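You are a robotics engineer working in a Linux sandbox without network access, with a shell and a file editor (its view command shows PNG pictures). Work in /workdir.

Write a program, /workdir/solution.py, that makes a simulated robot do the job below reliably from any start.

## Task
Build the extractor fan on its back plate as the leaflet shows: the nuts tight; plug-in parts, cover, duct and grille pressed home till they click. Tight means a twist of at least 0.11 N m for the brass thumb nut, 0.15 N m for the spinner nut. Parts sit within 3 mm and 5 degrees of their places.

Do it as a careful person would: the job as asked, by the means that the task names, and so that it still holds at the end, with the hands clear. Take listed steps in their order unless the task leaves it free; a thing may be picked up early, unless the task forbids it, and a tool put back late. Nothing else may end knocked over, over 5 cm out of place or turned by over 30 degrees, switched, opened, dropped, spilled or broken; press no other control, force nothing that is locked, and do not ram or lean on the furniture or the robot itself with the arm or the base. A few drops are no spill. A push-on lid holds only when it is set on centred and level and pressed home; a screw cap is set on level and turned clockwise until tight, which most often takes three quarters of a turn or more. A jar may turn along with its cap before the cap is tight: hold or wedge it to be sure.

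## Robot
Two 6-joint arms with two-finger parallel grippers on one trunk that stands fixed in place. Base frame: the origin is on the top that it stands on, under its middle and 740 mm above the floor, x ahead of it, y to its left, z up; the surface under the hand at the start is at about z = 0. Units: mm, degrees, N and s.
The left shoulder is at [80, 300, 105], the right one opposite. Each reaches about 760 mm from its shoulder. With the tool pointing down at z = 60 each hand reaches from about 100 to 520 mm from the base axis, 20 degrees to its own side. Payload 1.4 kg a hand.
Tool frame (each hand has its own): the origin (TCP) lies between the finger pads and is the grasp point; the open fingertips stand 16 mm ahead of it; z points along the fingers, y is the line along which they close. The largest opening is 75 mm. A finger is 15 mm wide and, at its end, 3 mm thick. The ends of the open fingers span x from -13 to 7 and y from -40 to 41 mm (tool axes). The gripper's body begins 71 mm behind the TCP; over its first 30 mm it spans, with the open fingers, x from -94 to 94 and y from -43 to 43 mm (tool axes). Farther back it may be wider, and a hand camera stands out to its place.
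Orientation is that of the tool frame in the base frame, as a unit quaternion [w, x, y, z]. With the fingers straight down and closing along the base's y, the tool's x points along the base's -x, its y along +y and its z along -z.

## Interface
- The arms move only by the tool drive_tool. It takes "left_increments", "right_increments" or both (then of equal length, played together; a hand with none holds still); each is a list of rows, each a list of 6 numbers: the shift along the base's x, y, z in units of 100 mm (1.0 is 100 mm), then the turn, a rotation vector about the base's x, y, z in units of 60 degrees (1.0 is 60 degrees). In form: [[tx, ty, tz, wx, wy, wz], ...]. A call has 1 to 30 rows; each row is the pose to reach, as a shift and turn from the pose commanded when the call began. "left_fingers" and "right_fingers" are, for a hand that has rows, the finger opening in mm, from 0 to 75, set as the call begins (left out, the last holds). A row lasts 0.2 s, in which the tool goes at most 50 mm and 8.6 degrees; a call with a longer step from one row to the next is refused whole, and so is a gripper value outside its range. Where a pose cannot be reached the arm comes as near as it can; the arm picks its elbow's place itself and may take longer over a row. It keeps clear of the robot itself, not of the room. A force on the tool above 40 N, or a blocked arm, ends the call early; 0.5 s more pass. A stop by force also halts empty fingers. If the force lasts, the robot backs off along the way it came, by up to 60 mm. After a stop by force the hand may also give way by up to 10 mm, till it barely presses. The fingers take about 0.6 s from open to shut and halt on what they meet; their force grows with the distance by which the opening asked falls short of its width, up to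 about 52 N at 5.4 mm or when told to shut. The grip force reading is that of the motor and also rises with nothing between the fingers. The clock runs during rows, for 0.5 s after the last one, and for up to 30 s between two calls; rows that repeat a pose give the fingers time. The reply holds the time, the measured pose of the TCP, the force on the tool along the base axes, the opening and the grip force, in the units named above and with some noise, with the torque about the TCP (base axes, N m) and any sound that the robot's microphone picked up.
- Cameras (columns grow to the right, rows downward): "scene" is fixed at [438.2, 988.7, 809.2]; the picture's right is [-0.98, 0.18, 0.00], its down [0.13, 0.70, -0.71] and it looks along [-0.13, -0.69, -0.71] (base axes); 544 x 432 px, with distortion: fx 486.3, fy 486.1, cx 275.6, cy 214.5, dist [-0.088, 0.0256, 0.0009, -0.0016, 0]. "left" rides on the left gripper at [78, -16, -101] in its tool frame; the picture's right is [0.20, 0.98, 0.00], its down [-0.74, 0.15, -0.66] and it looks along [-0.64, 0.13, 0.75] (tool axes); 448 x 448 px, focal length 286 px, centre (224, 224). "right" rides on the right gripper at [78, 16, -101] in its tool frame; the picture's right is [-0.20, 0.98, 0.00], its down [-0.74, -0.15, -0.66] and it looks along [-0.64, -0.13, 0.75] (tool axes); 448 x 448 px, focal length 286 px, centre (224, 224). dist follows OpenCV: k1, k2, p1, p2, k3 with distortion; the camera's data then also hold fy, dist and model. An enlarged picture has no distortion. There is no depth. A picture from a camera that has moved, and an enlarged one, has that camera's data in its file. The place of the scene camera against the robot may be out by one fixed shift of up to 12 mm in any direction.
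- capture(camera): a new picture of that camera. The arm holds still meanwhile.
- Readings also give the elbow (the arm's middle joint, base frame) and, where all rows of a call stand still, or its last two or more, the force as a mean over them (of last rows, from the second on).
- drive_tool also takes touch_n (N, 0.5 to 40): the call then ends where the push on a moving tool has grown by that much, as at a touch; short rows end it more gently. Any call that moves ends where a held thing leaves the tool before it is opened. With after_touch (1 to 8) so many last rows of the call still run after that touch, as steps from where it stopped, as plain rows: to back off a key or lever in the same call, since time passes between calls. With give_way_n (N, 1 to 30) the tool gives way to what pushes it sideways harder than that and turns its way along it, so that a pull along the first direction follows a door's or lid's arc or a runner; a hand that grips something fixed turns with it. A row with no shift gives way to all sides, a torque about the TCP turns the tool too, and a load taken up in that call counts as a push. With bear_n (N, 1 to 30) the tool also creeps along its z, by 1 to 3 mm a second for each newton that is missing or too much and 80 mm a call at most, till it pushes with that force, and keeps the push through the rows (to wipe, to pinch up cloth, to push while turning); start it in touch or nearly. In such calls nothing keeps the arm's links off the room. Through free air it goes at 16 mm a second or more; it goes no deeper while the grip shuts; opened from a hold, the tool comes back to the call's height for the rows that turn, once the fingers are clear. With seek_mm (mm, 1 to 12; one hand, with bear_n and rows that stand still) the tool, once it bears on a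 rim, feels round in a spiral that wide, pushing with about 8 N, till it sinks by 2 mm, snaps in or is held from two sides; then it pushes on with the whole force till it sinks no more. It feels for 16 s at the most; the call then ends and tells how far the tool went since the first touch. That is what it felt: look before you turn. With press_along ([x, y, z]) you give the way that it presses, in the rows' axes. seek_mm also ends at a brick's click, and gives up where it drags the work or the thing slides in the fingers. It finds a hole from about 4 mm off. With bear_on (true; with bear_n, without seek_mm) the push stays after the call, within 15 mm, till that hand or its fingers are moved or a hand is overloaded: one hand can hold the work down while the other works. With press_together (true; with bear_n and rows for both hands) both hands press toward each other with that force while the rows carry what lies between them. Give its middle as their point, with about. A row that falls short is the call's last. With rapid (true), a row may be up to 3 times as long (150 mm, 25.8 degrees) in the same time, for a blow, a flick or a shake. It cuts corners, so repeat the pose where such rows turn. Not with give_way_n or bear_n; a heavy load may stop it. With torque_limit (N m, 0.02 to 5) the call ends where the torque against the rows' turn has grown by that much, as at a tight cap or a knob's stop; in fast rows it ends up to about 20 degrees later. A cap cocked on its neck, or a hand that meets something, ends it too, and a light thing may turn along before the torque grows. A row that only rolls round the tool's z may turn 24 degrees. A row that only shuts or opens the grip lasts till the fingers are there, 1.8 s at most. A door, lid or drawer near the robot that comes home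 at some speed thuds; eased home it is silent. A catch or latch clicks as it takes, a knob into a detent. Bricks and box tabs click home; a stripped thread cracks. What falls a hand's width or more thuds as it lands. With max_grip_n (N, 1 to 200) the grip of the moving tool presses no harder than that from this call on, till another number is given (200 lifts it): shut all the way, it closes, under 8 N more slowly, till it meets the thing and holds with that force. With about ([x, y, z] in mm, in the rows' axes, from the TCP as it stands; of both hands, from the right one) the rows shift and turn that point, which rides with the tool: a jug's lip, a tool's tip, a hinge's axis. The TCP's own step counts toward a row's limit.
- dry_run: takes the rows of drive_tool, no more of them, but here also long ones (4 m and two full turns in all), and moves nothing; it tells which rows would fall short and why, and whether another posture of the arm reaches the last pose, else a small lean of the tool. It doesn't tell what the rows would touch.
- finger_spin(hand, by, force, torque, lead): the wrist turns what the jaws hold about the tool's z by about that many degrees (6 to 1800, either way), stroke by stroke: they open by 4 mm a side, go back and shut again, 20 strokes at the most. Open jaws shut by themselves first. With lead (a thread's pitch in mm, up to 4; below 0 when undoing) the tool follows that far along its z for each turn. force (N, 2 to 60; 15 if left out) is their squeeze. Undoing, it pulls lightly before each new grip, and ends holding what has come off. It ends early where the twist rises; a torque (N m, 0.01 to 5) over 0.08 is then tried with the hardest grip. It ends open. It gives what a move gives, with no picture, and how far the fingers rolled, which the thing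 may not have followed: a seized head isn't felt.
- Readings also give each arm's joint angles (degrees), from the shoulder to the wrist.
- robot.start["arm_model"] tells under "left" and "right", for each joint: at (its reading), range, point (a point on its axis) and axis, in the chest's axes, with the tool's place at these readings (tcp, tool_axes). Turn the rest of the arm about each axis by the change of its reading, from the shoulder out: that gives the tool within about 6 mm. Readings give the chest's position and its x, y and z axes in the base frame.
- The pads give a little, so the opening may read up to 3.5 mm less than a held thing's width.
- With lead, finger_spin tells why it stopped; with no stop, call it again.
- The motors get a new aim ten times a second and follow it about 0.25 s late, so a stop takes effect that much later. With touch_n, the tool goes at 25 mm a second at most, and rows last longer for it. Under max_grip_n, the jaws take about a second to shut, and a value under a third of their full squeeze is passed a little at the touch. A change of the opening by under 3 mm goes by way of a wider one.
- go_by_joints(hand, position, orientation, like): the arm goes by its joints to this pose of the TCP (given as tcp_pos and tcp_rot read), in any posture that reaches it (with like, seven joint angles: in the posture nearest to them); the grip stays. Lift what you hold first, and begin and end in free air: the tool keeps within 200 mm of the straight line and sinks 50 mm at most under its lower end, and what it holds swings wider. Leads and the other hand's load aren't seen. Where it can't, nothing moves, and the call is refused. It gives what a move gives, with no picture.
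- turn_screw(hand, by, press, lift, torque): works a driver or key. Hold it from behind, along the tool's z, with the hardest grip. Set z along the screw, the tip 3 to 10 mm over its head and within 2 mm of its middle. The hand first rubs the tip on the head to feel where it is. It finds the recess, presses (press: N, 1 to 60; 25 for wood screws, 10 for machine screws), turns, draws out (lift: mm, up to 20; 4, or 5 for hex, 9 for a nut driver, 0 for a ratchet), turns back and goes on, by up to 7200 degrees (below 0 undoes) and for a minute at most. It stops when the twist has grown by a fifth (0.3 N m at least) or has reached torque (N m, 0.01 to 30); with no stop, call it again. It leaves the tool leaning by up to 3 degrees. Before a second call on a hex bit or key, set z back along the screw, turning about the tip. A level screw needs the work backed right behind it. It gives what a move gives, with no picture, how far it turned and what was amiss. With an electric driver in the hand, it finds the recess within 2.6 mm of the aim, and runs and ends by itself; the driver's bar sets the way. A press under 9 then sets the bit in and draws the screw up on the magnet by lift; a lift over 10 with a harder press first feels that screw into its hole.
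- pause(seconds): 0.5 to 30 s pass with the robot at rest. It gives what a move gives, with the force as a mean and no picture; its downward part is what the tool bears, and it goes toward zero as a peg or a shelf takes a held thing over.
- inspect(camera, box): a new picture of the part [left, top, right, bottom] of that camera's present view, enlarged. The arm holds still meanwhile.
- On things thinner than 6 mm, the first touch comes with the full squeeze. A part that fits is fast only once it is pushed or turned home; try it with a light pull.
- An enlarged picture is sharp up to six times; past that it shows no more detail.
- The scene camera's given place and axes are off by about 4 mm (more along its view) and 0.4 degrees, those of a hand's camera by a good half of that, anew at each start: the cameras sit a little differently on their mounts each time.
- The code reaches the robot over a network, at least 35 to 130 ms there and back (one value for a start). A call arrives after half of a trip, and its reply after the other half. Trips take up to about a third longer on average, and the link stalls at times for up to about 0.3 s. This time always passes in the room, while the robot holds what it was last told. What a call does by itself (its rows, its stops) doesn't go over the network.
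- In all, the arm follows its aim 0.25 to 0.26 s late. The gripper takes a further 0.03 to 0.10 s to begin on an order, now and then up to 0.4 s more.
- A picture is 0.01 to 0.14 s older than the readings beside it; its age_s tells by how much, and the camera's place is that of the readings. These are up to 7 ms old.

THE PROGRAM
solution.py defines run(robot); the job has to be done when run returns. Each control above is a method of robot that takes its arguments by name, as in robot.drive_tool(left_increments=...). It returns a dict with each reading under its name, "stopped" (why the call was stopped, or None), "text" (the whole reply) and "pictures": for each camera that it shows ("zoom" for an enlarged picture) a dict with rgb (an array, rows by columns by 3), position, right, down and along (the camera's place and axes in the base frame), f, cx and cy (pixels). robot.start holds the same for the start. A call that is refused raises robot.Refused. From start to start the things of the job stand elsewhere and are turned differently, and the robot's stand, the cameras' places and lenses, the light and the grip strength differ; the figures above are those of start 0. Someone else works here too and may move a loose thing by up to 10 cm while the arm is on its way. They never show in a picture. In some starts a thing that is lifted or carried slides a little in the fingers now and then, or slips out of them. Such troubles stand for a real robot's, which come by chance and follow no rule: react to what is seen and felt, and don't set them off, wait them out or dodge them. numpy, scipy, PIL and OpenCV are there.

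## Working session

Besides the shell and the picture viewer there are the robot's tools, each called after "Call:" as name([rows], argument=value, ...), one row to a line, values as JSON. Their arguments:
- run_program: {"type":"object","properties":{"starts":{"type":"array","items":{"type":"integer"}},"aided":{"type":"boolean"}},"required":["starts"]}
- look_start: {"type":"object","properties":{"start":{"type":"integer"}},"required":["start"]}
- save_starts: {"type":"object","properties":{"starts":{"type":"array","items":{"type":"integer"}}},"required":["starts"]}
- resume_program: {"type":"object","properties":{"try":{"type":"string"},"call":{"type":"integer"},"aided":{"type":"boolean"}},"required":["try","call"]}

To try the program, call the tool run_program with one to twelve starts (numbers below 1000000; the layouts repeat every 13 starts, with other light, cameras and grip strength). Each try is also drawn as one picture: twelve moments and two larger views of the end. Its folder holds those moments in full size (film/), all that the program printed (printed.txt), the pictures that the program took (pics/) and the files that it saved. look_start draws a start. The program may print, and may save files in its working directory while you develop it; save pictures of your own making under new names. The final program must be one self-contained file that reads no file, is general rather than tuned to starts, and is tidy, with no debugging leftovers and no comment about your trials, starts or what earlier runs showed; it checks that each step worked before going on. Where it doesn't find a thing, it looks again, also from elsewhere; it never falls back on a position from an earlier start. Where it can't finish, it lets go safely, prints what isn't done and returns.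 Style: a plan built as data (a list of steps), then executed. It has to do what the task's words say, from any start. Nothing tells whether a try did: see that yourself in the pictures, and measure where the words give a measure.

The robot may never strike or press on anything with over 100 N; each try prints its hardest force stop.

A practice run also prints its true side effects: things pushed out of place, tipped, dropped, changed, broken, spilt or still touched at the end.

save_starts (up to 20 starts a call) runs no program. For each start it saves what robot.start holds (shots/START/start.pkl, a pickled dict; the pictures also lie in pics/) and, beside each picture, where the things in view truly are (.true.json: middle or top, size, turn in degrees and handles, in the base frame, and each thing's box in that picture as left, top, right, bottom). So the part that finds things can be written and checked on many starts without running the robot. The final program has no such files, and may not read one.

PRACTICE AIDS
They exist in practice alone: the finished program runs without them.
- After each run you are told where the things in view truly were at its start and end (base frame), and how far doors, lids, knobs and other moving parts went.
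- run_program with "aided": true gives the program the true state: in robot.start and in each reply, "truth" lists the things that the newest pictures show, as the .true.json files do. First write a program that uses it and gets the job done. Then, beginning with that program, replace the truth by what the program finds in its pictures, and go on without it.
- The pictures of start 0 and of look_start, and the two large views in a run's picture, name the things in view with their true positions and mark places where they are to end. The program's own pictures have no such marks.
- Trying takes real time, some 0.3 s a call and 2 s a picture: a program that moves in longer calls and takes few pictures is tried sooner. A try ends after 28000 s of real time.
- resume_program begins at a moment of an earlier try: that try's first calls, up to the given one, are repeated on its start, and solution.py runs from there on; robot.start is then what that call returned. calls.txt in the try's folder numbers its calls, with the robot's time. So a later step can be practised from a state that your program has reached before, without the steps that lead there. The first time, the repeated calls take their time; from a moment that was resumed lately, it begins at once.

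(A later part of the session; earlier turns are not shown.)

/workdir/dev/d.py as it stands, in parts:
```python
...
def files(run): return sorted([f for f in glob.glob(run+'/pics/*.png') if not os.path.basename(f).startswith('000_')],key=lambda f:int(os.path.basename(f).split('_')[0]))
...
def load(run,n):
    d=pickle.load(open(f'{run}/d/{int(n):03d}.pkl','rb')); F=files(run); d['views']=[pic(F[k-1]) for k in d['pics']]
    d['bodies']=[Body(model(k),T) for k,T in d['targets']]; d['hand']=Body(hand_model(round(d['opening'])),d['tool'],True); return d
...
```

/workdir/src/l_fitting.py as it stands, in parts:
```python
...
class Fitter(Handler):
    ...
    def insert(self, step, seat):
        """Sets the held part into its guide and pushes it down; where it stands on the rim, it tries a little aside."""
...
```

View /tmp/d.png

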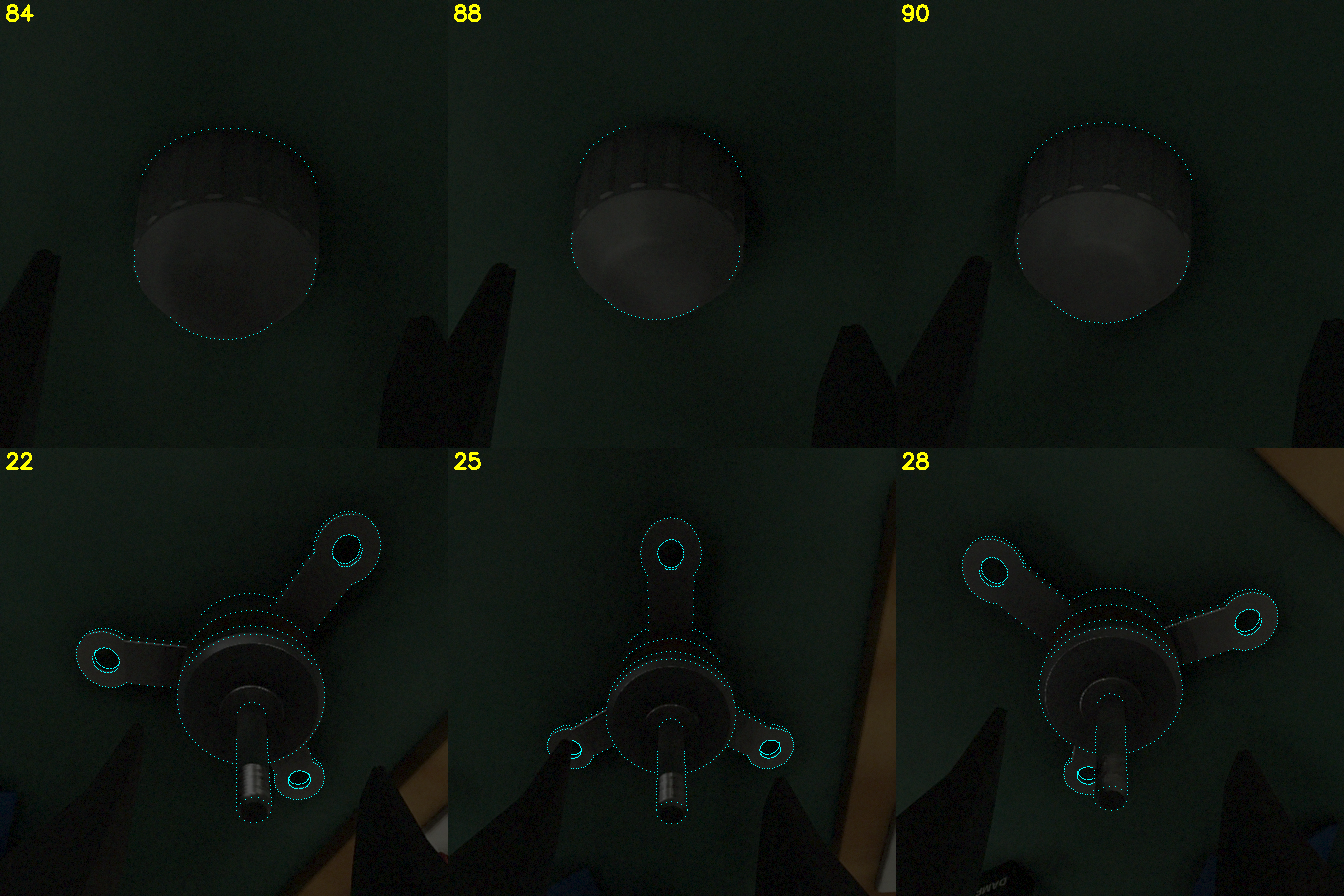

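```bash
cd /workdir; grep -n -A4 "^def tone" src/*.py; cat > /tmp/t.py <<'E'
import sys; sys.path.insert(0,'/workdir/dev')
import d as D
from xlib import *
for run,ns in (('044_start39',(84,22,30,95)),('044_start44',(22,)),):
  for n in ns:
    d=D.load('/workdir/runs/'+run,n)
    for v in d['views']:
        print(run,n,d['pics'],np.percentile(v.rgb.reshape(-1,3),[5,50,95],axis=0).tolist(), v.rgb[20:40,20:40].reshape(-1,3).std(0))
E
python /tmp/t.py; sed -n 1,190p src/b_solids.py
```

```text
src/b_solids.py:5:def tone(rgb):
src/b_solids.py-6-    """Colours on a log scale, where light, exposure and colour cast drop out of differences."""
src/b_solids.py-7-    return np.log(np.asarray(rgb, np.float32) + 8.0)
src/b_solids.py-8-
src/b_solids.py-9-
044_start39 84 [198] [[1.0, 1.0, 1.0], [2.0, 4.0, 3.0], [5.0, 7.0, 5.0]] [0.75 0.8  0.77]
044_start39 22 [55] [[0.0, 1.0, 0.0], [2.0, 4.0, 2.0], [6.0, 7.0, 5.0]] [0.79 0.76 0.79]
044_start39 30 [98, 99] [[0.0, 0.0, 0.0], [4.0, 6.0, 4.0], [22.0, 22.0, 19.0]] [0.75 0.79 0.78]
044_start39 30 [98, 99] [[0.0, 0.0, 0.0], [5.0, 6.0, 4.0], [26.0, 26.0, 23.0]] [3.01 2.96 2.48]
044_start39 95 [224] [[0.0, 0.0, 0.0], [8.0, 9.0, 6.0], [19.0, 20.0, 16.0]] [0.83 0.72 0.77]
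044_start44 22 [50, 51] [[18.0, 14.0, 9.0], [74.0, 71.0, 55.0], [189.0, 163.0, 139.0]] [1.19 0.91 1.03]
044_start44 22 [50, 51] [[35.0, 31.0, 24.0], [93.0, 90.0, 70.0], [228.0, 197.0, 169.0]] [41.77 48.67 52.23]


# ---------------------------------------------------------------------------------------------- solids

def tone(rgb):
    """Colours on a log scale, where light, exposure and colour cast drop out of differences."""
    return np.log(np.asarray(rgb, np.float32) + 8.0)


class Solid:
    """A piece of a model: `edges` holds points on its edges, their directions and the two faces' normals."""

    def __init__(self, colour, side, bevel, edges, corners, traced):
        self.tones = np.array([tone(colour), tone(np.multiply(colour, 0.72) if side is None else side)])
        self.bevel, self.edges, self.corners, self.traced = bevel, edges, corners, traced

    def outline(self, eye):
        return self.edges


class Hull(Solid):
    """The convex hull of some points."""

    def __init__(self, points, colour, side=None, bevel=0.0, step=2.5, traced=True):
        points = np.asarray(points, float)
        hull = ConvexHull(points)
        _, first = np.unique(hull.equations.round(6) + 0.0, axis=0, return_index=True)
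        self.planes = hull.equations[first]
        found = {}
        for i, triangle in enumerate(hull.simplices):
            for k, j in enumerate(hull.neighbors[i]):
                normals = hull.equations[[i, j], :3]
                if normals[0] @ normals[1] < 0.999:
                    found[tuple(sorted(np.delete(triangle, k)))] = normals
        rows = []
        for (i, j), normals in sorted(found.items()):
            a, b = points[i], points[j]
            n = int((norm(b - a) - 2 * bevel) / step + 0.37)
            rows += [[a + (b - a) * (k + 1) / (n + 1), unit(b - a), *normals] for k in range(n)]
        super().__init__(colour, side, bevel, np.array(rows).reshape(-1, 4, 3), points, traced)

    def hit(self, eye, rays):
        """How far along each ray the solid begins, and the upward part of its normal there."""
        slope = rays @ self.planes[:, :3].T
        t = -(self.planes[:, :3] @ eye + self.planes[:, 3]) / np.where(abs(slope) < 1e-9, 1e-9, slope)
        entries = np.where(slope <= -1e-9, t, -np.inf)
        face = entries.argmax(1)
        near, far = entries.max(1), np.where(slope > -1e-9, t, np.inf).min(1)
        return np.where((near < far) & (near > 0), near, np.inf), self.planes[face, :3]

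    def distance(self, points):
        return (points @ self.planes[:, :3].T + self.planes[:, 3]).max(-1)


class Round(Solid):
    """An upright cylinder or cone, with a bore if given."""

    def __init__(self, radius, z0, z1, colour, side=None, at=(0, 0), top_radius=None, bore=0.0, bevel=0.0,
                 step=1.5, traced=True):
        self.at, self.z0, self.z1, self.bore, self.step = np.array([*at, 0.0]), z0, z1, bore, step
        self.radius = radius
        self.flare = 0.0 if top_radius is None else (top_radius - radius) / (z1 - z0)
        out = heading(np.linspace(0, 360, int(np.clip(6.3 * radius / step, 16, 90)), endpoint=False))
        wall = unit(out - self.flare * Z)
        rims = [(self.radius_at(z0), z0, -Z, wall), (self.radius_at(z1), z1, Z, wall)]
        if bore:
            rims += [(bore, z0, -Z, -out), (bore, z1, Z, -out)]
        edges = np.concatenate([np.stack([self.at + r * out + z * Z, np.cross(Z, out), 0 * out + face, other], 1)
                                for r, z, face, other in rims])
        super().__init__(colour, side, bevel, edges, edges[::2, 0], traced)

    def radius_at(self, z):
        return self.radius + self.flare * (z - self.z0)

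    def outline(self, eye):
        """The rims, and the two lines along which the wall turns away from the eye."""
        to_eye = eye - self.at
        share = self.radius_at(eye[2]) / max(norm(to_eye[:2]), 1e-6)
        count = int((self.z1 - self.z0 - 2 * self.bevel) / self.step)
        if abs(share) >= 1 or count < 1:
            return self.edges
        z = np.linspace(self.z0, self.z1, count + 2)[1:-1, None]
        rows = [self.edges]
        for sign in (-1, 1):
            out = heading(np.degrees(np.arctan2(to_eye[1], to_eye[0]) + sign * np.arccos(share)))
            wall, along = unit(out - self.flare * Z), unit(Z + self.flare * out)
            lean = 0.02 * np.cross(wall, along)
            rows.append(np.stack(np.broadcast_arrays(self.at + self.radius_at(z) * out + z * Z, along,
                                                     wall + lean, wall - lean), 1))
        return np.concatenate(rows)

    def hit(self, eye, rays):
        o = eye - self.at
        dz = np.where(abs(rays[:, 2]) < 1e-9, 1e-9, rays[:, 2])
        ends = np.sort(np.array([self.z0 - o[2], self.z1 - o[2]])[:, None] / dz, 0)

        def inside(radius, flare):
            a = rays[:, 0] ** 2 + rays[:, 1] ** 2 - (flare * dz) ** 2
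            a = np.where(abs(a) < 1e-12, 1e-12, a)
            b = rays[:, :2] @ o[:2] - radius * flare * dz
            square = b * b - a * (o[:2] @ o[:2] - radius ** 2)
            root = np.sqrt(np.maximum(square, 0)) / abs(a)
            low, high = -b / a - root, -b / a + root
            widening = flare * dz > 0
            return (np.where(a > 0, np.where(square > 0, low, np.inf), np.where(widening, high, -np.inf)),
                    np.where(a > 0, high, np.where(widening, np.inf, low)))

        low, high = inside(self.radius_at(o[2]), self.flare)
        near, far = np.maximum(low, ends[0]), np.minimum(high, ends[1])
        normal = np.where((ends[0] >= low)[:, None], -np.sign(dz)[:, None] * Z, unit(X - self.flare * Z))
        if self.bore:
            low, high = inside(self.bore, 0.0)
            hollow = (low < near) & (near < high)
            near, normal = np.where(hollow, high, near), np.where(hollow[:, None], X, normal)
        return np.where((near < far) & (near > 0), near, np.inf), normal

    def distance(self, points):
        r, z = norm(points[..., :2] - self.at[:2]), points[..., 2]
        outside = np.maximum((r - self.radius_at(z)) / np.hypot(1, self.flare), self.bore - r if self.bore else -r - 99)
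        return np.maximum(outside, np.maximum(self.z0 - z, z - self.z1))


def block(xs, ys, zs, colour, place=np.eye(4), **options):
    return Hull(carry(place, [(x, y, z) for x in xs for y in ys for z in zs]), colour, **options)


class Model:
    """Some solids. The first few, as many as `fine` tells, are sampled closely; `shine` is as in vivid().

    The solids of the `veil` close the gaps through which an unsure body lets nothing be seen clearly.
    """

    def __init__(self, solids, fine=0, shine=0.6, veil=()):
        self.solids, self.fine, self.shine, self.veil = solids, fine, shine, list(veil)
        self.corners = np.concatenate([s.corners for s in solids])
        self.low, self.high = self.corners.min(0), self.corners.max(0)
        self.middle = (self.low + self.high) / 2
        self.reach = norm(self.corners - self.middle).max()

    def distance(self, points):
        return np.min([s.distance(points) for s in self.solids], 0)

    @cached_property
    def cloud(self):
        """Points all over the surface."""
        spacing = np.clip(self.reach / 7, 3, 10)
        grid = np.stack(np.meshgrid(*[np.linspace(a + 0.01, b - 0.01, int((b - a) / spacing) + 2)
                                      for a, b in zip(self.low, self.high)]), -1).reshape(-1, 3)
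        depth = -self.distance(grid)
        points = np.concatenate([s.corners for s in self.solids] + [s.edges[:, 0] for s in self.solids]
                                + [grid[(depth > 0) & (depth < spacing / 2)]])
        sparse = points[np.unique(np.round(points / spacing * 1.5), axis=0, return_index=True)[1]]
        return np.concatenate([sparse] + [s.edges[::2, 0] for s in self.solids[:self.fine]])


@dataclass(eq=False)
class Body:
    """A model at a pose. An unsure one only hides things: the edges next to it are not used."""
    model: Model
    T: np.ndarray
    unsure: bool = False

    def moved(self, by):
        return Body(self.model, by @ self.T, self.unsure)

    @property
    def middle(self):
        return carry(self.T, self.model.middle)


def cast(bodies, eye, rays):
    """For each ray the distance, the tone and the number of the first solid that it meets (-1: the table)."""
    depth = np.where(rays[:, 2] < -1e-6, -eye[2] / np.minimum(rays[:, 2], -1e-6), 1e5) + 0.5
    tones = np.tile(tone(TABLE), (len(rays), 1))
    which = np.full(len(rays), -1)
    first = 0
    for body in bodies:
        solids, to_middle = body.model.solids + body.unsure * body.model.veil, body.middle - eye
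        near = np.flatnonzero(to_middle @ to_middle - (rays @ to_middle) ** 2 < (body.model.reach + 1) ** 2)
        if len(near):
            R = body.T[:3, :3]
            own_eye, own_rays = (eye - body.T[:3, 3]) @ R, rays[near] @ R
            for k, solid in enumerate(solids):
                t, normal = solid.hit(own_eye, own_rays)
                met = t < depth[near]
                at = near[met]
                depth[at], which[at] = t[met], first + k
                tones[at] = np.nan if body.unsure else solid.tones[(abs(normal[met, 2]) < 0.5).astype(int)]
        first += len(solids)
    return depth, tones, which
```

```bash
cd /workdir; cat > /tmp/t.py <<'E'
import sys,glob; sys.path.insert(0,'/workdir/dev')
import d as D
from xlib import *
from PIL import Image
for run in sorted(glob.glob('runs/044*')+glob.glob('runs/040*')+glob.glob('runs/043*')):
    F=D.files(run)
    if not F: print(run,'none'); continue
    m=[np.median(np.array(Image.open(f).convert('RGB'))[...,1]) for f in F[::max(1,len(F)//30)]]
    print(run,len(F),[int(x) for x in m])
E
python /tmp/t.py
```

```text
runs/040_start26 118 [71, 70, 72, 66, 77, 63, 75, 83, 89, 62, 69, 83, 97, 63, 67, 70, 57, 86, 59, 85, 79, 61, 89, 74, 69, 91, 76, 52, 74, 74, 78, 70, 75, 70, 65, 67, 65, 80, 86, 69]
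runs/040_start27 108 [79, 73, 73, 72, 72, 70, 63, 68, 79, 66, 50, 64, 57, 62, 62, 68, 64, 68, 78, 57, 60, 64, 54, 65, 55, 55, 64, 57, 64, 64, 68, 57, 46, 70, 96, 51]
runs/040_start28 88 [66, 67, 70, 65, 65, 71, 59, 78, 67, 91, 60, 71, 62, 67, 75, 65, 66, 62, 64, 69, 59, 70, 66, 64, 74, 60, 54, 83, 80, 93, 80, 72, 69, 67, 76, 75, 60, 82, 74, 62, 63, 72, 67, 55]
runs/040_start29 117 [86, 83, 75, 81, 73, 61, 73, 50, 77, 75, 62, 78, 61, 65, 72, 66, 53, 68, 57, 78, 71, 69, 75, 77, 81, 80, 79, 71, 78, 84, 87, 83, 78, 93, 94, 77, 81, 67, 89]
runs/040_start30 269 [69, 74, 71, 68, 53, 70, 58, 54, 61, 73, 60, 61, 63, 74, 56, 70, 40, 49, 74, 65, 69, 57, 66, 57, 92, 67, 72, 94, 58, 85, 60, 58, 99, 94]
runs/040_start31 275 [75, 77, 80, 80, 85, 53, 70, 76, 66, 76, 84, 55, 68, 71, 70, 92, 78, 86, 79, 83, 94, 78, 92, 82, 75, 57, 78, 84, 68, 85, 125]
runs/040_start32 245 [77, 107, 105, 79, 104, 104, 108, 119, 87, 92, 94, 103, 57, 56, 88, 102, 58, 99, 95, 103, 84, 112, 115, 101, 112, 70, 92, 93, 111, 102, 137]
runs/040_start33 229 [66, 67, 61, 70, 69, 74, 96, 73, 79, 87, 87, 81, 66, 72, 73, 77, 57, 48, 79, 63, 57, 62, 97, 66, 68, 63, 88, 128, 112, 71, 75, 78, 71]
runs/040_start34 199 [76, 75, 70, 72, 68, 57, 58, 57, 72, 64, 64, 72, 81, 55, 84, 60, 64, 65, 37, 86, 63, 80, 56, 68, 63, 77, 55, 68, 87, 77, 72, 68, 98, 99]
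runs/040_start35 196 [69, 70, 84, 77, 55, 73, 67, 75, 72, 62, 87, 102, 74, 83, 70, 73, 62, 73, 56, 66, 69, 90, 97, 93, 100, 94, 91, 103, 76, 76, 68, 74, 74]
runs/040_start36 43 [69, 70, 72, 77, 79, 69, 73, 76, 72, 71, 84, 67, 66, 66, 70, 80, 62, 66, 55, 64, 60, 68, 61, 67, 62, 66, 64, 65, 65, 59, 66, 76, 64, 71, 70, 68, 72, 79, 64, 63, 61, 59, 56]
runs/040_start37 202 [78, 75, 76, 56, 62, 66, 66, 71, 86, 71, 73, 73, 74, 64, 61, 88, 65, 75, 60, 47, 62, 69, 72, 81, 70, 62, 67, 68, 75, 75, 96, 116, 75, 79]
runs/043_start30 211 [65, 61, 77, 64, 56, 88, 70, 77, 59, 56, 60, 70, 66, 102, 95, 75, 75, 65, 49, 63, 118, 65, 61, 91, 89, 104, 84, 90, 63, 60, 112]
runs/044_start38 140 [68, 58, 72, 65, 61, 60, 64, 64, 73, 85, 71, 68, 63, 71, 64, 61, 60, 62, 67, 81, 89, 66, 62, 62, 72, 66, 81, 69, 76, 67, 62, 75, 90, 81, 60]
runs/044_start39 250 [92, 7, 77, 7, 3, 7, 8, 5, 78, 8, 7, 6, 3, 6, 6, 6, 3, 4, 4, 4, 3, 4, 4, 5, 6, 5, 6, 5, 8, 14, 7, 6]
runs/044_start40 87 [81, 75, 86, 72, 70, 76, 73, 62, 73, 80, 87, 75, 72, 84, 71, 61, 87, 70, 67, 69, 76, 70, 70, 52, 54, 62, 64, 55, 68, 82, 70, 70, 73, 72, 76, 80, 71, 79, 77, 80, 72, 68, 75, 61]
runs/044_start41 245 [71, 72, 66, 65, 76, 75, 78, 80, 77, 73, 70, 80, 77, 67, 77, 74, 54, 73, 55, 77, 67, 78, 87, 112, 81, 95, 113, 86, 90, 74, 95]
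runs/044_start42 325 [75, 74, 73, 63, 62, 60, 69, 80, 76, 62, 68, 49, 61, 80, 75, 93, 63, 66, 62, 80, 85, 83, 87, 93, 78, 85, 74, 95, 77, 80, 68, 76, 83]
runs/044_start44 192 [83, 77, 73, 79, 67, 67, 79, 82, 68, 75, 71, 63, 68, 73, 81, 82, 59, 67, 57, 91, 67, 76, 86, 105, 75, 71, 82, 80, 80, 116, 86, 81]
runs/044_start45 242 [81, 89, 65, 61, 52, 82, 60, 74, 71, 59, 54, 65, 79, 49, 51, 78, 65, 61, 49, 54, 48, 93, 59, 76, 61, 54, 79, 68, 100, 58, 61]
runs/044_start46 260 [76, 70, 73, 90, 84, 72, 79, 90, 70, 89, 58, 62, 66, 59, 54, 56, 93, 58, 68, 80, 76, 103, 108, 109, 73, 74, 85, 110, 76, 93, 76, 103, 69]
runs/044_start47 197 [82, 75, 89, 86, 77, 67, 64, 84, 80, 96, 82, 80, 75, 68, 68, 79, 64, 85, 79, 69, 71, 67, 93, 79, 86, 88, 73, 75, 69, 67, 91, 79, 93]
runs/044_start48 298 [76, 83, 76, 73, 73, 88, 84, 74, 90, 74, 75, 71, 76, 70, 74, 97, 77, 81, 98, 114, 103, 86, 95, 74, 105, 88, 77, 102, 106, 84, 86, 81, 80, 73]
runs/044_start49 276 [74, 77, 75, 72, 77, 74, 78, 70, 70, 71, 78, 77, 74, 63, 76, 99, 98, 96, 89, 76, 128, 73, 88, 79, 64, 90, 62, 113, 74, 74, 81]
runs/044_start50 185 [78, 80, 73, 55, 55, 57, 67, 65, 86, 64, 63, 64, 64, 67, 65, 74, 73, 63, 51, 52, 71, 65, 72, 55, 73, 60, 59, 64, 83, 80, 92]
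```

Call:
save_starts(starts=[2000,2001,2002,2003,2004,2005,2006,2007,2008,2009,2010,2011,2012,2013,2014,2015,2016,2017,2018,2019])

```text
shots/2000: start.pkl, pics/000_scene.true.json, pics/000_right.true.json, pics/000_left.true.json
shots/2001: start.pkl, pics/000_scene.true.json, pics/000_right.true.json, pics/000_left.true.json
shots/2002: start.pkl, pics/000_scene.true.json, pics/000_right.true.json, pics/000_left.true.json
shots/2003: start.pkl, pics/000_scene.true.json, pics/000_right.true.json, pics/000_left.true.json
shots/2004: start.pkl, pics/000_scene.true.json, pics/000_right.true.json, pics/000_left.true.json
shots/2005: start.pkl, pics/000_scene.true.json, pics/000_right.true.json, pics/000_left.true.json
shots/2006: start.pkl, pics/000_scene.true.json, pics/000_right.true.json, pics/000_left.true.json
shots/2007: start.pkl, pics/000_scene.true.json, pics/000_right.true.json, pics/000_left.true.json
shots/2008: start.pkl, pics/000_scene.true.json, pics/000_right.true.json, pics/000_left.true.json
shots/2009: start.pkl, pics/000_scene.true.json, pics/000_right.true.json, pics/000_left.true.json
shots/2010: start.pkl, pics/000_scene.true.json, pics/000_right.true.json, pics/000_left.true.json
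shots/2011: start.pkl, pics/000_scene.true.json, pics/000_right.true.json, pics/000_left.true.json
shots/2012: start.pkl, pics/000_scene.true.json, pics/000_right.true.json, pics/000_left.true.json
shots/2013: start.pkl, pics/000_scene.true.json, pics/000_right.true.json, pics/000_left.true.json
shots/2014: start.pkl, pics/000_scene.true.json, pics/000_right.true.json, pics/000_left.true.json
shots/2015: start.pkl, pics/000_scene.true.json, pics/000_right.true.json, pics/000_left.true.json
shots/2016: start.pkl, pics/000_scene.true.json, pics/000_right.true.json, pics/000_left.true.json
shots/2017: start.pkl, pics/000_scene.true.json, pics/000_right.true.json, pics/000_left.true.json
shots/2018: start.pkl, pics/000_scene.true.json, pics/000_right.true.json, pics/000_left.true.json
shots/2019: start.pkl, pics/000_scene.true.json, pics/000_right.true.json, pics/000_left.true.json
```

Call:
save_starts(starts=[2020,2021,2022,2023,2024,2025,2026,2027,2028,2029,2030,2031,2032,2033,2034,2035,2036,2037,2038,39])

```text
shots/2020: start.pkl, pics/000_scene.true.json, pics/000_right.true.json, pics/000_left.true.json
shots/2021: start.pkl, pics/000_scene.true.json, pics/000_right.true.json, pics/000_left.true.json
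shots/2022: start.pkl, pics/000_scene.true.json, pics/000_right.true.json, pics/000_left.true.json
shots/2023: start.pkl, pics/000_scene.true.json, pics/000_right.true.json, pics/000_left.true.json
shots/2024: start.pkl, pics/000_scene.true.json, pics/000_right.true.json, pics/000_left.true.json
shots/2025: start.pkl, pics/000_scene.true.json, pics/000_right.true.json, pics/000_left.true.json
shots/2026: start.pkl, pics/000_scene.true.json, pics/000_right.true.json, pics/000_left.true.json
shots/2027: start.pkl, pics/000_scene.true.json, pics/000_right.true.json, pics/000_left.true.json
shots/2028: start.pkl, pics/000_scene.true.json, pics/000_right.true.json, pics/000_left.true.json
shots/2029: start.pkl, pics/000_scene.true.json, pics/000_right.true.json, pics/000_left.true.json
shots/2030: start.pkl, pics/000_scene.true.json, pics/000_right.true.json, pics/000_left.true.json
shots/2031: start.pkl, pics/000_scene.true.json, pics/000_right.true.json, pics/000_left.true.json
shots/2032: start.pkl, pics/000_scene.true.json, pics/000_right.true.json, pics/000_left.true.json
shots/2033: start.pkl, pics/000_scene.true.json, pics/000_right.true.json, pics/000_left.true.json
shots/2034: start.pkl, pics/000_scene.true.json, pics/000_right.true.json, pics/000_left.true.json
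shots/2035: start.pkl, pics/000_scene.true.json, pics/000_right.true.json, pics/000_left.true.json
shots/2036: start.pkl, pics/000_scene.true.json, pics/000_right.true.json, pics/000_left.true.json
shots/2037: start.pkl, pics/000_scene.true.json, pics/000_right.true.json, pics/000_left.true.json
shots/2038: start.pkl, pics/000_scene.true.json, pics/000_right.true.json, pics/000_left.true.json
shots/39: start.pkl, pics/000_scene.true.json, pics/000_right.true.json, pics/000_left.true.json
```

```bash
cd /workdir; cat > /tmp/t.py <<'E'
import sys,glob,os,cv2,numpy as np
from PIL import Image
for s in sorted(os.listdir('shots'),key=int):
    out=[]
    for c in ('left','right'):
        im=np.array(Image.open(f'shots/{s}/pics/000_{c}.png').convert('RGB')).astype(np.float32)
        g=im[...,1]; noise=1.48*np.median(abs(g-cv2.blur(g,(5,5))))
        gx=np.hypot(cv2.Sobel(g,cv2.CV_32F,1,0),cv2.Sobel(g,cv2.CV_32F,0,1))/8
        out.append('%s med %3d,%3d,%3d p99 %3d noise %.1f sharp %.2f'%(c[0],*np.median(im.reshape(-1,3),0),np.percentile(g,99),noise,np.percentile(gx,99.7)/np.median(g)))
    print('%5s'%s,' | '.join(out))
E
python /tmp/t.py
```

```text
    0 l med  43, 59, 48 p99 136 noise 1.1 sharp 0.80 | r med  44, 63, 53 p99 134 noise 0.9 sharp 0.52
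    1 l med  58, 69, 56 p99 169 noise 1.4 sharp 0.87 | r med  60, 67, 58 p99 135 noise 0.9 sharp 0.58
    2 l med  57, 71, 59 p99 153 noise 1.1 sharp 0.96 | r med  57, 74, 62 p99 171 noise 1.0 sharp 0.72
    3 l med  52, 78, 68 p99 175 noise 1.0 sharp 0.84 | r med  43, 61, 51 p99 140 noise 1.1 sharp 0.67
    4 l med  44, 57, 45 p99 142 noise 1.1 sharp 0.74 | r med  49, 67, 55 p99 137 noise 0.9 sharp 0.36
    5 l med  59, 75, 58 p99 197 noise 1.1 sharp 0.57 | r med  62, 82, 65 p99 141 noise 0.9 sharp 0.40
    6 l med  52, 68, 56 p99 173 noise 1.1 sharp 1.03 | r med  55, 71, 59 p99 143 noise 0.9 sharp 0.55
    7 l med  53, 70, 55 p99 149 noise 0.9 sharp 0.75 | r med  61, 77, 64 p99 160 noise 1.2 sharp 0.79
    8 l med  54, 68, 57 p99 168 noise 1.2 sharp 0.91 | r med  57, 77, 65 p99 186 noise 1.0 sharp 0.67
    9 l med  62, 79, 63 p99 191 noise 1.1 sharp 0.93 | r med  57, 73, 57 p99 156 noise 1.1 sharp 0.86
   10 l med  68, 90, 73 p99 179 noise 1.0 sharp 0.58 | r med  64, 82, 63 p99 169 noise 0.9 sharp 0.53
   11 l med  46, 57, 45 p99 154 noise 1.2 sharp 0.85 | r med  57, 77, 64 p99 139 noise 0.9 sharp 0.58
   12 l med  60, 86, 76 p99 171 noise 1.1 sharp 0.68 | r med  56, 79, 69 p99 170 noise 0.9 sharp 0.62
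   39 l med   4,  6,  4 p99  27 noise 0.8 sharp 2.03 | r med  60, 81, 63 p99 176 noise 0.9 sharp 0.53
 2000 l med  59, 74, 59 p99 186 noise 1.3 sharp 0.75 | r med  63, 82, 67 p99 147 noise 1.0 sharp 0.58
 2001 l med  77,101, 84 p99 201 noise 1.3 sharp 0.64 | r med  56, 72, 58 p99 155 noise 0.9 sharp 0.49
 2002 l med  65, 82, 68 p99 186 noise 1.3 sharp 0.97 | r med  54, 74, 64 p99 156 noise 0.9 sharp 0.41
 2003 l med  53, 66, 54 p99 155 noise 1.2 sharp 0.62 | r med  49, 58, 50 p99 127 noise 0.9 sharp 0.54
 2004 l med  51, 69, 59 p99 176 noise 1.1 sharp 1.18 | r med  50, 68, 58 p99 160 noise 0.9 sharp 0.50
 2005 l med  51, 66, 51 p99 139 noise 0.9 sharp 0.62 | r med  47, 64, 51 p99 142 noise 1.1 sharp 0.63
 2006 l med  53, 70, 61 p99 168 noise 1.1 sharp 0.59 | r med  55, 76, 70 p99 153 noise 0.9 sharp 0.42
 2007 l med  51, 65, 52 p99 159 noise 0.9 sharp 0.48 | r med  54, 73, 63 p99 128 noise 0.9 sharp 0.36
 2008 l med  52, 66, 54 p99 167 noise 1.1 sharp 1.11 | r med  57, 77, 64 p99 152 noise 0.9 sharp 0.50
 2009 l med  49, 64, 49 p99 134 noise 0.9 sharp 0.76 | r med  52, 67, 54 p99 137 noise 1.0 sharp 0.43
 2010 l med  45, 58, 49 p99 154 noise 1.1 sharp 0.76 | r med  49, 66, 55 p99 166 noise 0.9 sharp 0.62
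 2011 l med  43, 63, 53 p99 145 noise 1.0 sharp 0.62 | r med  52, 74, 62 p99 155 noise 1.1 sharp 0.74
 2012 l med  57, 80, 61 p99 160 noise 1.1 sharp 0.71 | r med  66, 85, 66 p99 147 noise 1.0 sharp 0.60
 2013 l med  49, 63, 52 p99 164 noise 1.3 sharp 0.91 | r med  51, 70, 55 p99 122 noise 0.9 sharp 0.58
 2014 l med  69, 95, 77 p99 185 noise 1.1 sharp 0.56 | r med  60, 85, 68 p99 159 noise 0.9 sharp 0.49
 2015 l med  56, 76, 62 p99 175 noise 1.1 sharp 0.82 | r med  49, 69, 58 p99 150 noise 0.9 sharp 0.72
 2016 l med  68, 76, 58 p99 179 noise 1.2 sharp 0.59 | r med  56, 72, 65 p99 149 noise 1.0 sharp 0.66
 2017 l med  48, 65, 53 p99 142 noise 1.0 sharp 0.56 | r med  46, 64, 54 p99 153 noise 0.9 sharp 0.59
 2018 l med  48, 64, 50 p99 148 noise 1.0 sharp 0.96 | r med  48, 68, 56 p99 144 noise 1.1 sharp 0.47
 2019 l med  60, 74, 59 p99 181 noise 1.2 sharp 0.85 | r med  58, 80, 66 p99 176 noise 1.0 sharp 0.45
 2020 l med  63, 81, 66 p99 191 noise 1.1 sharp 0.49 | r med  64, 88, 75 p99 150 noise 0.9 sharp 0.40
 2021 l med  48, 68, 61 p99 162 noise 1.1 sharp 0.84 | r med  54, 79, 71 p99 142 noise 0.9 sharp 0.37
 2022 l med  58, 84, 72 p99 167 noise 1.1 sharp 0.90 | r med  46, 60, 49 p99 133 noise 1.1 sharp 0.62
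 2023 l med  41, 54, 47 p99 142 noise 1.1 sharp 0.73 | r med  52, 70, 59 p99 173 noise 0.9 sharp 0.42
 2024 l med  55, 69, 51 p99 167 noise 1.1 sharp 0.98 | r med  54, 73, 58 p99 151 noise 1.1 sharp 0.79
 2025 l med  69, 89, 76 p99 183 noise 1.1 sharp 0.83 | r med  78,106, 92 p99 208 noise 1.1 sharp 0.56
 2026 l med  51, 70, 59 p99 172 noise 1.2 sharp 0.90 | r med  46, 65, 55 p99 115 noise 0.9 sharp 0.62
 2027 l med  42, 61, 55 p99 124 noise 0.9 sharp 0.60 | r med  51, 74, 65 p99 143 noise 0.9 sharp 0.51
 2028 l med  49, 64, 50 p99 143 noise 1.1 sharp 0.63 | r med  48, 63, 52 p99 133 noise 0.9 sharp 0.57
 2029 l med  49, 58, 45 p99 141 noise 1.2 sharp 0.78 | r med  58, 65, 62 p99 137 noise 0.9 sharp 0.51
 2030 l med  59, 85, 74 p99 187 noise 1.1 sharp 0.56 | r med  53, 70, 58 p99 166 noise 0.9 sharp 0.72
 2031 l med  53, 71, 59 p99 161 noise 0.9 sharp 0.85 | r med  57, 76, 64 p99 165 noise 1.1 sharp 0.51
 2032 l med  56, 72, 58 p99 176 noise 1.3 sharp 0.84 | r med  51, 73, 62 p99 157 noise 0.9 sharp 0.57
 2033 l med  45, 60, 44 p99 143 noise 1.0 sharp 0.67 | r med  59, 78, 61 p99 139 noise 0.9 sharp 0.44
 2034 l med  52, 65, 47 p99 154 noise 1.0 sharp 0.82 | r med  61, 80, 59 p99 153 noise 0.9 sharp 0.38
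 2035 l med  54, 74, 61 p99 152 noise 0.9 sharp 0.77 | r med  59, 78, 66 p99 160 noise 1.1 sharp 0.45
 2036 l med  47, 60, 47 p99 150 noise 1.1 sharp 0.65 | r med  50, 65, 50 p99 161 noise 0.9 sharp 0.53
 2037 l med  64, 81, 63 p99 184 noise 1.1 sharp 0.66 | r med  57, 77, 63 p99 154 noise 1.1 sharp 0.55
 2038 l med  56, 73, 60 p99 148 noise 1.0 sharp 0.61 | r med  53, 73, 62 p99 124 noise 0.9 sharp 0.40
```

```bash
cd /workdir; for f in $(grep -l "slipped" runs/*/log.txt); do echo "=== $f"; grep -v "    look\|stroke" $f | grep -B7 -A5 "TROUBLE.*slipped" | cut -c1-250; done 2>&1 | head -120
```

```text
=== runs/044_start38/log.txt
  915 STEP 6 thumb nut
  926    loose thumb nut m 0.86 107 moved [-1.4 -0.2  1.1  0.   0.  -0.3] d039
  931   pick left thumb nut [539.  91.] tilt 8 skew 0
  943    loose thumb nut m 0.80 105 moved [ 3.2  1.5  0.6 -0.3  0.1 -0.5] d040
  951     trim 5 pulses, off [-3.1 -0.1 -7.   0.5  1.5  0.7] droop [0.  0.  1.8 0.4 0.  0. ]
  957    held w 16.1 m 0.61 off [ 5.  -0.2 -8.9 -1.8  1.3  0.6] d041
  968   put_down left thumb nut
  975 TROUBLE Trouble('the thumb nut has slipped out of the fingers') ['install', 'fetch', 'bring_near', 'put_down', 'travel', 'check_move', 'check_hold']
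  975 PRINT Trying again: the thumb nut has slipped out of the fingers.
  975 STEP 6 thumb nut
  979     notice pic 90 + thumb nut(202,58|0.83) -
  979   pick left thumb nut [202.  58.] tilt -15 skew 0
  984    loose thumb nut m 0.90 134 moved [ 0.2  1.9  1.6 -0.2 -0.1  0.8] d042
  990     trim 3 pulses, off [-0.2 -0.5  1.8  0.2  0.  -0.1]
  996    held w 15.2 m 0.76 off [-1.9 -0.9 -1.6  0.2 -1.7  0. ] d043
  998       reply left w 0.2 [228.3  70.8 146.8] F [2.9, -4.2, 2.7] | stopped in row 8 (left hand): the held thing left the tool; the commanded pose is now the measured one | ['stopped in row 8 (left hand): the held thing left the tool; the commanded
 1000 TROUBLE Trouble('the thumb nut has slipped out of the fingers') ['install', 'approach', 'travel', 'check_move', 'check_hold']
 1000 PRINT Trying again: the thumb nut has slipped out of the fingers.
 1000 STEP 6 thumb nut
 1004     notice pic 94 + thumb nut(212,69|0.34) -
 1004    loose thumb nut m 0.29 120 moved [ 1.2 -1.  -0.9  0.   0.  -8.4] d044
 1043     notice pic 101 + impeller(291,-57|0.75) - impeller(315,-68|0.71)
=== runs/044_start41/log.txt
=== runs/044_start45/log.txt
 1073 PRINT Trying again: the damp sensor is not where it was.
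 1073 STEP 7 damp sensor
 1078   pick left damp sensor [157. -15.] tilt 0 skew 0
 1083    loose damp sensor m 0.98 73 moved [-0.2  0.7 -0.8  0.   0.2  0.3] d044
 1090     trim 3 pulses, off [ 0.3 -0.3  1.5 -0.2 -0.1  0.1]
 1096    held w 17.4 m 1.00 off [-0.6  0.2 -1.1  0.1 -0.1 -0.2] d045
 1101       reply left w 0.2 [337.6 125.8  63.5] F [0.3, -0.1, 0.7] | stopped in row 20 (left hand): the held thing left the tool; the commanded pose is now the measured one | ['stopped in row 20 (left hand): the held thing left the tool; the command
 1103 TROUBLE Trouble('the damp sensor has slipped out of the fingers') ['install', 'approach', 'travel', 'check_move', 'check_hold']
 1103 PRINT Trying again: the damp sensor has slipped out of the fingers.
 1104 STEP 7 damp sensor
 1108     notice pic 96 + damp sensor(377,-25|0.85) -
 1108   pick left damp sensor [377. -25.] tilt 0 skew 0
 1121    loose damp sensor m 1.00 75 moved [-0.7  1.6 -1.7  0.   0.1  0. ] d046
=== runs/044_start46/log.txt
=== runs/044_start47/log.txt
  332 STEP 3 motor
  332   pick left motor [ 387. -159.] tilt -24 skew 0
  340    loose motor m 0.59 549 moved [-0.4  1.  -3.2  0.2  0.2  0.1] d019
  359     trim 14 pulses, off [ 0.7 -0.5  3.9  0.  -0.2 -0.5] droop [ 0.   0.   0.6 -0.6  0.   0. ]
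  365    WATCH m 0.53 best 0.53 moved [0. 0. 0. 0. 0. 0.] d020
  365    held w 40.6 m 0.53 off [ 3.6 -0.1  2.9 -0.2  1.5 -0.9] d021
  368       reply left w 0.0 [423.9  -7.1 184.7] F [-4.1, 2.4, -3.1] | stopped in row 10 (left hand): the held thing left the tool; the commanded pose is now the measured one | ['stopped in row 10 (left hand): the held thing left the tool; the comman
  370 TROUBLE Trouble('the motor has slipped out of the fingers') ['install', 'approach', 'travel', 'check_move', 'check_hold']
  370 PRINT Trying again: the motor has slipped out of the fingers.
  371 STEP 3 motor
  383     notice pic 55 + - damp sensor(111,658|0.00)
  389     notice pic 56 + motor(406,-148|0.70) -
  396   pick left motor [ 406. -148.] tilt -31 skew 0
=== runs/044_start49/log.txt
```

```bash
cd /workdir; cat src/e_arm.py | sed -n 95,302p
```

```text
        length = norm(span)
        if not 40 < length < UPPER_ARM + FOREARM:
            return None
        direction = np.degrees(np.arctan2(*span))
        upper, fore = (np.degrees(np.arccos((length ** 2 + a * a - b * b) / (2 * a * length)))
                       for a, b in ((UPPER_ARM, FOREARM), (FOREARM, UPPER_ARM)))
        q2, q3 = direction - upper, upper + fore + 90 - FOREARM_ANGLE
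        true = np.array([-self.side * azimuth, q2, q3, pitch + 180 - q2 - q3, 90 + self.side * lean, self.side * roll])
        q = true - self.slack(true - self.slack(true - self.flaws[:6]))
        return q if room_of(q).min() > margin else None


class Arm:
    """Moves one arm by joint angles, and makes up for the friction in its joints."""

    def __init__(self, robot, name):
        self.robot, self.name = robot, name
        self.ideal, self.chain = Chain(name), Chain(name, FLAW_MEAN)
        self.pulse_start = PULSE_START.copy()
        self.droop = np.zeros(6)
        self.held = self.hold = self.taken_from = None
        self.catches = 0
        self.note(robot.start)
        self.home = self.aim = self.sent = self.q
        self.aim_known = False

    def listen(self, reply):
        """Counts the catches that are heard to take, less those that let go."""
        for line in reply["text"].splitlines():
            if line.startswith("heard"):
                self.catches += line.count("snap") + line.count("click") - line.count("pop")
        return reply

    def note(self, reply):
        """Takes in the readings; the finer reading of the tool's place sharpens those of the joints."""
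        self.reply = reply
        q = np.delete(reply[f"{self.name}_joint angles"], 2)
        J = self.ideal.jacobian(q)[:3]
        miss = np.array(reply[f"{self.name}_tcp_pos"]) - self.ideal.tool(q)[:3, 3]
        self.q = q + J.T @ np.linalg.solve(J @ J.T + 4 * np.eye(3), miss)
        self.opening = reply[f"{self.name}_grip_width"]
        return self.listen(reply)

    @property
    def tool(self):
        return self.chain.tool(self.q)

    @property
    def camera(self):
        return self.chain.camera(self.q)

    def picture(self, box=None):
        if box is None:
            return View(self.listen(self.robot.capture(camera=self.name))["pictures"][self.name])
        return View(self.listen(self.robot.inspect(camera=self.name, box=box))["pictures"]["zoom"])

    def sag(self, q):
        """How far the arm's own weight and that of the held part bend the joints."""
        return self.droop + (self.strain(self.held.kind.weight * Z, self.held.body().middle, q) if self.held else 0)

    def increments(self, path):
        """The argument that gives a path of joint angles as rows; their turn runs on past a half circle."""
        origin, rows = self.ideal.tool(self.sent), [np.zeros(6)]
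        for q in path:
            row = gap(origin, self.ideal.tool(q))
            if row[3:] @ rows[-1][3:] < -90 ** 2:
                row[3:] -= 360 * unit(row[3:])
            rows.append(row)
        return {f"{self.name}_increments": np.round(rows[1:] / np.repeat([100, 60], 3), 6).tolist()}

    def allows(self, path):
        """Whether the robot, which keeps clear of itself, would follow a path of joint angles."""
        with suppress(self.robot.Refused):
            rows = self.increments(path[::-1][::len(path) // 30 + 1][::-1])
            return "fall short" not in self.listen(self.robot.dry_run(**rows))["text"]
        return True

    def drive(self, aims, fingers=None, **options):
        """Plays joint aims as rows, with more rows where a step is too long. Gives the reason of an early stop, or None."""
        corners, orders = [self.sent] + [legal(q + self.sag(q)) for q in aims], []
        for a, b in zip(corners, corners[1:]):
            step = gap(self.ideal.tool(a), self.ideal.tool(b)) / (3 if options.get("rapid") else 1)
            orders += list(np.linspace(a, b, int(max(norm(step[:3]) / 48, norm(step[3:]) / 8.3)) + 2)[1:])
        if fingers is not None:
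            options[f"{self.name}_fingers"] = float(np.clip(fingers, 0, 75))
        for chunk in (orders[first:first + 30] for first in range(0, len(orders), 30)):
            reply = self.note(self.robot.drive_tool(**self.increments(chunk), **options))
            if reply["stopped"]:
                self.lose_aim()
                return reply["stopped"]
            self.sent, self.aim = chunk[-1], chunk[-1] - self.sag(chunk[-1])
            if "out of reach" in reply["text"]:
                self.lose_aim()
                self.anchor()
                if abs(self.q - chunk[-1]).max() > 10:
                    return "it fell short"
        return None

    def lose_aim(self):
        self.aim, self.sent, self.aim_known = self.q, self.q, False

    def anchor(self):
        """Makes the aim known again after a call that changed it by itself."""
        if not self.aim_known:
            q = legal(self.q)
            T = self.ideal.tool(q)
            with suppress(self.robot.Refused):
                self.note(self.robot.go_by_joints(
                    hand=self.name, position=T[:3, 3].tolist(), like=np.insert(q, 2, 0).tolist(),
                    orientation=np.roll(Rotation.from_matrix(T[:3, :3]).as_quat(), 1).tolist()))
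                self.aim, self.sent, self.aim_known = q, q, True

    def rows_along(self, path, speed, spin=5.0):
        """Aims that follow a path of joint angles, easing in and out, by at most speed mm and spin degrees a row."""
        path = np.array(path)
        poses = [self.ideal.tool(q) for q in path]
        steps = np.array([gap(A, B) for A, B in zip(poses, poses[1:])])
        effort = np.maximum(norm(steps[:, :3]) / speed, norm(steps[:, 3:]) / min(spin, speed / 3))
        effort = np.r_[0, np.cumsum(np.maximum(effort, abs(np.diff(path, axis=0)).max(1) / (spin + 2)) + 1e-9)]
        count = int(effort[-1] + 3.2)
        ramp = np.minimum(np.arange(count) + 0.7, count - np.arange(count) - 0.5).clip(0, 2.5)
        times = np.r_[0, np.cumsum(ramp)] / ramp.sum() * effort[-1]
        aims = np.stack([np.interp(times, effort, joint) for joint in path.T], 1)
        lead = FRICTION * np.clip(np.diff(aims, axis=0) / 0.02, -1, 1)
        return list(aims[1:] + lead)

    def follow(self, path, speed=36.0, **options):
        rows = self.rows_along([self.q, *path], speed)
        return self.drive(rows + [rows[-1]] * 2 + [path[-1]], **options)

    def pulse(self, step):
        """Moves the joints by a small step. Learns how hard a pulse each one needs, and how much it droops."""
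        before, joints, way = self.q, np.arange(6), (step > 0).astype(int)
        size = self.pulse_start[joints, way] + np.minimum(abs(step) / PULSE_GAIN, 2.2)
        self.drive([before + np.sign(step) * size, before + np.clip(step, -0.8, 0.8)])
        short = (np.minimum(abs(step), 2.2 * PULSE_GAIN) - np.sign(step) * (self.q - before)) * (step != 0)
        self.pulse_start[joints, way] += 0.4 * np.clip(short / PULSE_GAIN, -0.6, 0.6)
        self.pulse_start = np.clip(self.pulse_start, 0.5 * PULSE_START, 1.5 * PULSE_START)
        crept = (self.q - before) * (step == 0)
        self.droop = np.clip(self.droop - (crept + 0.15 * np.sign(crept)) * (abs(crept) > 0.15), -2, 2)

    def line(self, goal):
        """Joint angles along the straight way of the tool to a goal, or None if a part of it is out of reach."""
        start = self.tool
        step = gap(start, goal)
        shares = np.linspace(0, 1, int(max(norm(step[:3]) / 6, norm(step[3:]) / 4)) + 2)[1:]
        path = [self.chain.solve(between(start, goal, share), -1.0) for share in shares]
        return None if any(q is None for q in path) else path

    def trim(self, goal, point, within, lean=0.6, turn_within=0.3, above=0.0):
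        """Brings a point of the tool to where it is at the goal pose, by pulses.

        The shoulder joint, which moves the tool up and down, is left short so that the point stays about `above`
        mm higher. The wrist does the fine work. Gives the angle of the shoulder at which the goal is reached.
        """
        J = self.chain.jacobian(self.q, point)
        weights = np.array([20, 20, 20, 1, 1, 0.5 / turn_within])
        errors = []
        for _ in range(14):
            error = gap(self.tool @ pose(point), goal @ pose(point))
            errors.append(norm(error[:3] + above * Z))
            for joints in ([1, 3, 4, 5], [0, 1, 3, 4, 5], [1, 2, 3, 4, 5], [0, 1, 2, 3, 4, 5]):
                step = np.zeros(6)
                step[joints] = np.linalg.lstsq(J[:, joints] * weights[:, None], error * weights, rcond=None)[0]
                if norm((error - J @ step)[3:5]) < lean and room_of(self.q + step).min() > 0.8:
                    break
            shoulder = self.q[1] + step[1]
            step[1] += above / J[2, 1]
            sideways = norm(J[:2].T) * abs(step)
            needed = (sideways > 0.6 * within) | (abs(step) > [9, 9, 9, 9, 9, turn_within])
            needed[1] = abs(step[1] * J[2, 1]) > max(1.0, 0.45 * above)
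            if not needed[[1, 5]].any() and norm(J[:2] @ (step * (np.arange(6) != 1))) < within or not needed.any():
                break
            if len(errors) > 4 and min(errors[-4:]) > max(2.5, 0.8 * errors[-5]):
                break
            self.pulse(step * needed)
        return shoulder

    def lower(self, shoulder):
        """Goes the last few mm by the shoulder joint alone, while friction holds the others where they are."""
        only = np.eye(6)[1]
        step = shoulder - self.q[1]
        if abs(step) > 1.0:
            lead = 0.55 * np.sign(step) * FRICTION[1]
            self.drive([self.q + only * (share * step + lead) for share in (0.4, 0.7, 0.9, 1, 1)] + [self.q + only * step])
        else:
            self.pulse(only * step)

    def strain(self, force, point, q=None):
        """How far beyond the joints their aims must lie for a point of the tool to push with a force."""
        return np.degrees(self.chain.jacobian(self.q if q is None else q, point)[:3].T @ force) / STIFFNESS

    def push(self, goal, force, point, rows=8):
        """Goes for some joint angles while the push of a point of the tool grows to a force."""
        strain = self.strain(force, point)
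        step = goal - self.q + strain + FRICTION * np.clip((goal - self.q + strain) / 0.3, -1, 1)
        shares = np.r_[np.linspace(0, 1, rows + 1)[1:], 1, 1]
        return self.drive([self.aim + share * (self.q + step - self.aim) for share in shares])

    def relax(self):
        """Takes the strain out of the joints."""
        self.drive([self.aim + share * (self.q - self.aim) for share in (0.3, 0.6, 0.85, 1)])

    def rest(self, seconds):
        self.note(self.robot.pause(seconds=seconds))

    def grip(self, opening, rows=3, **options):
        return self.drive([self.aim] * rows, fingers=opening, **options)
```

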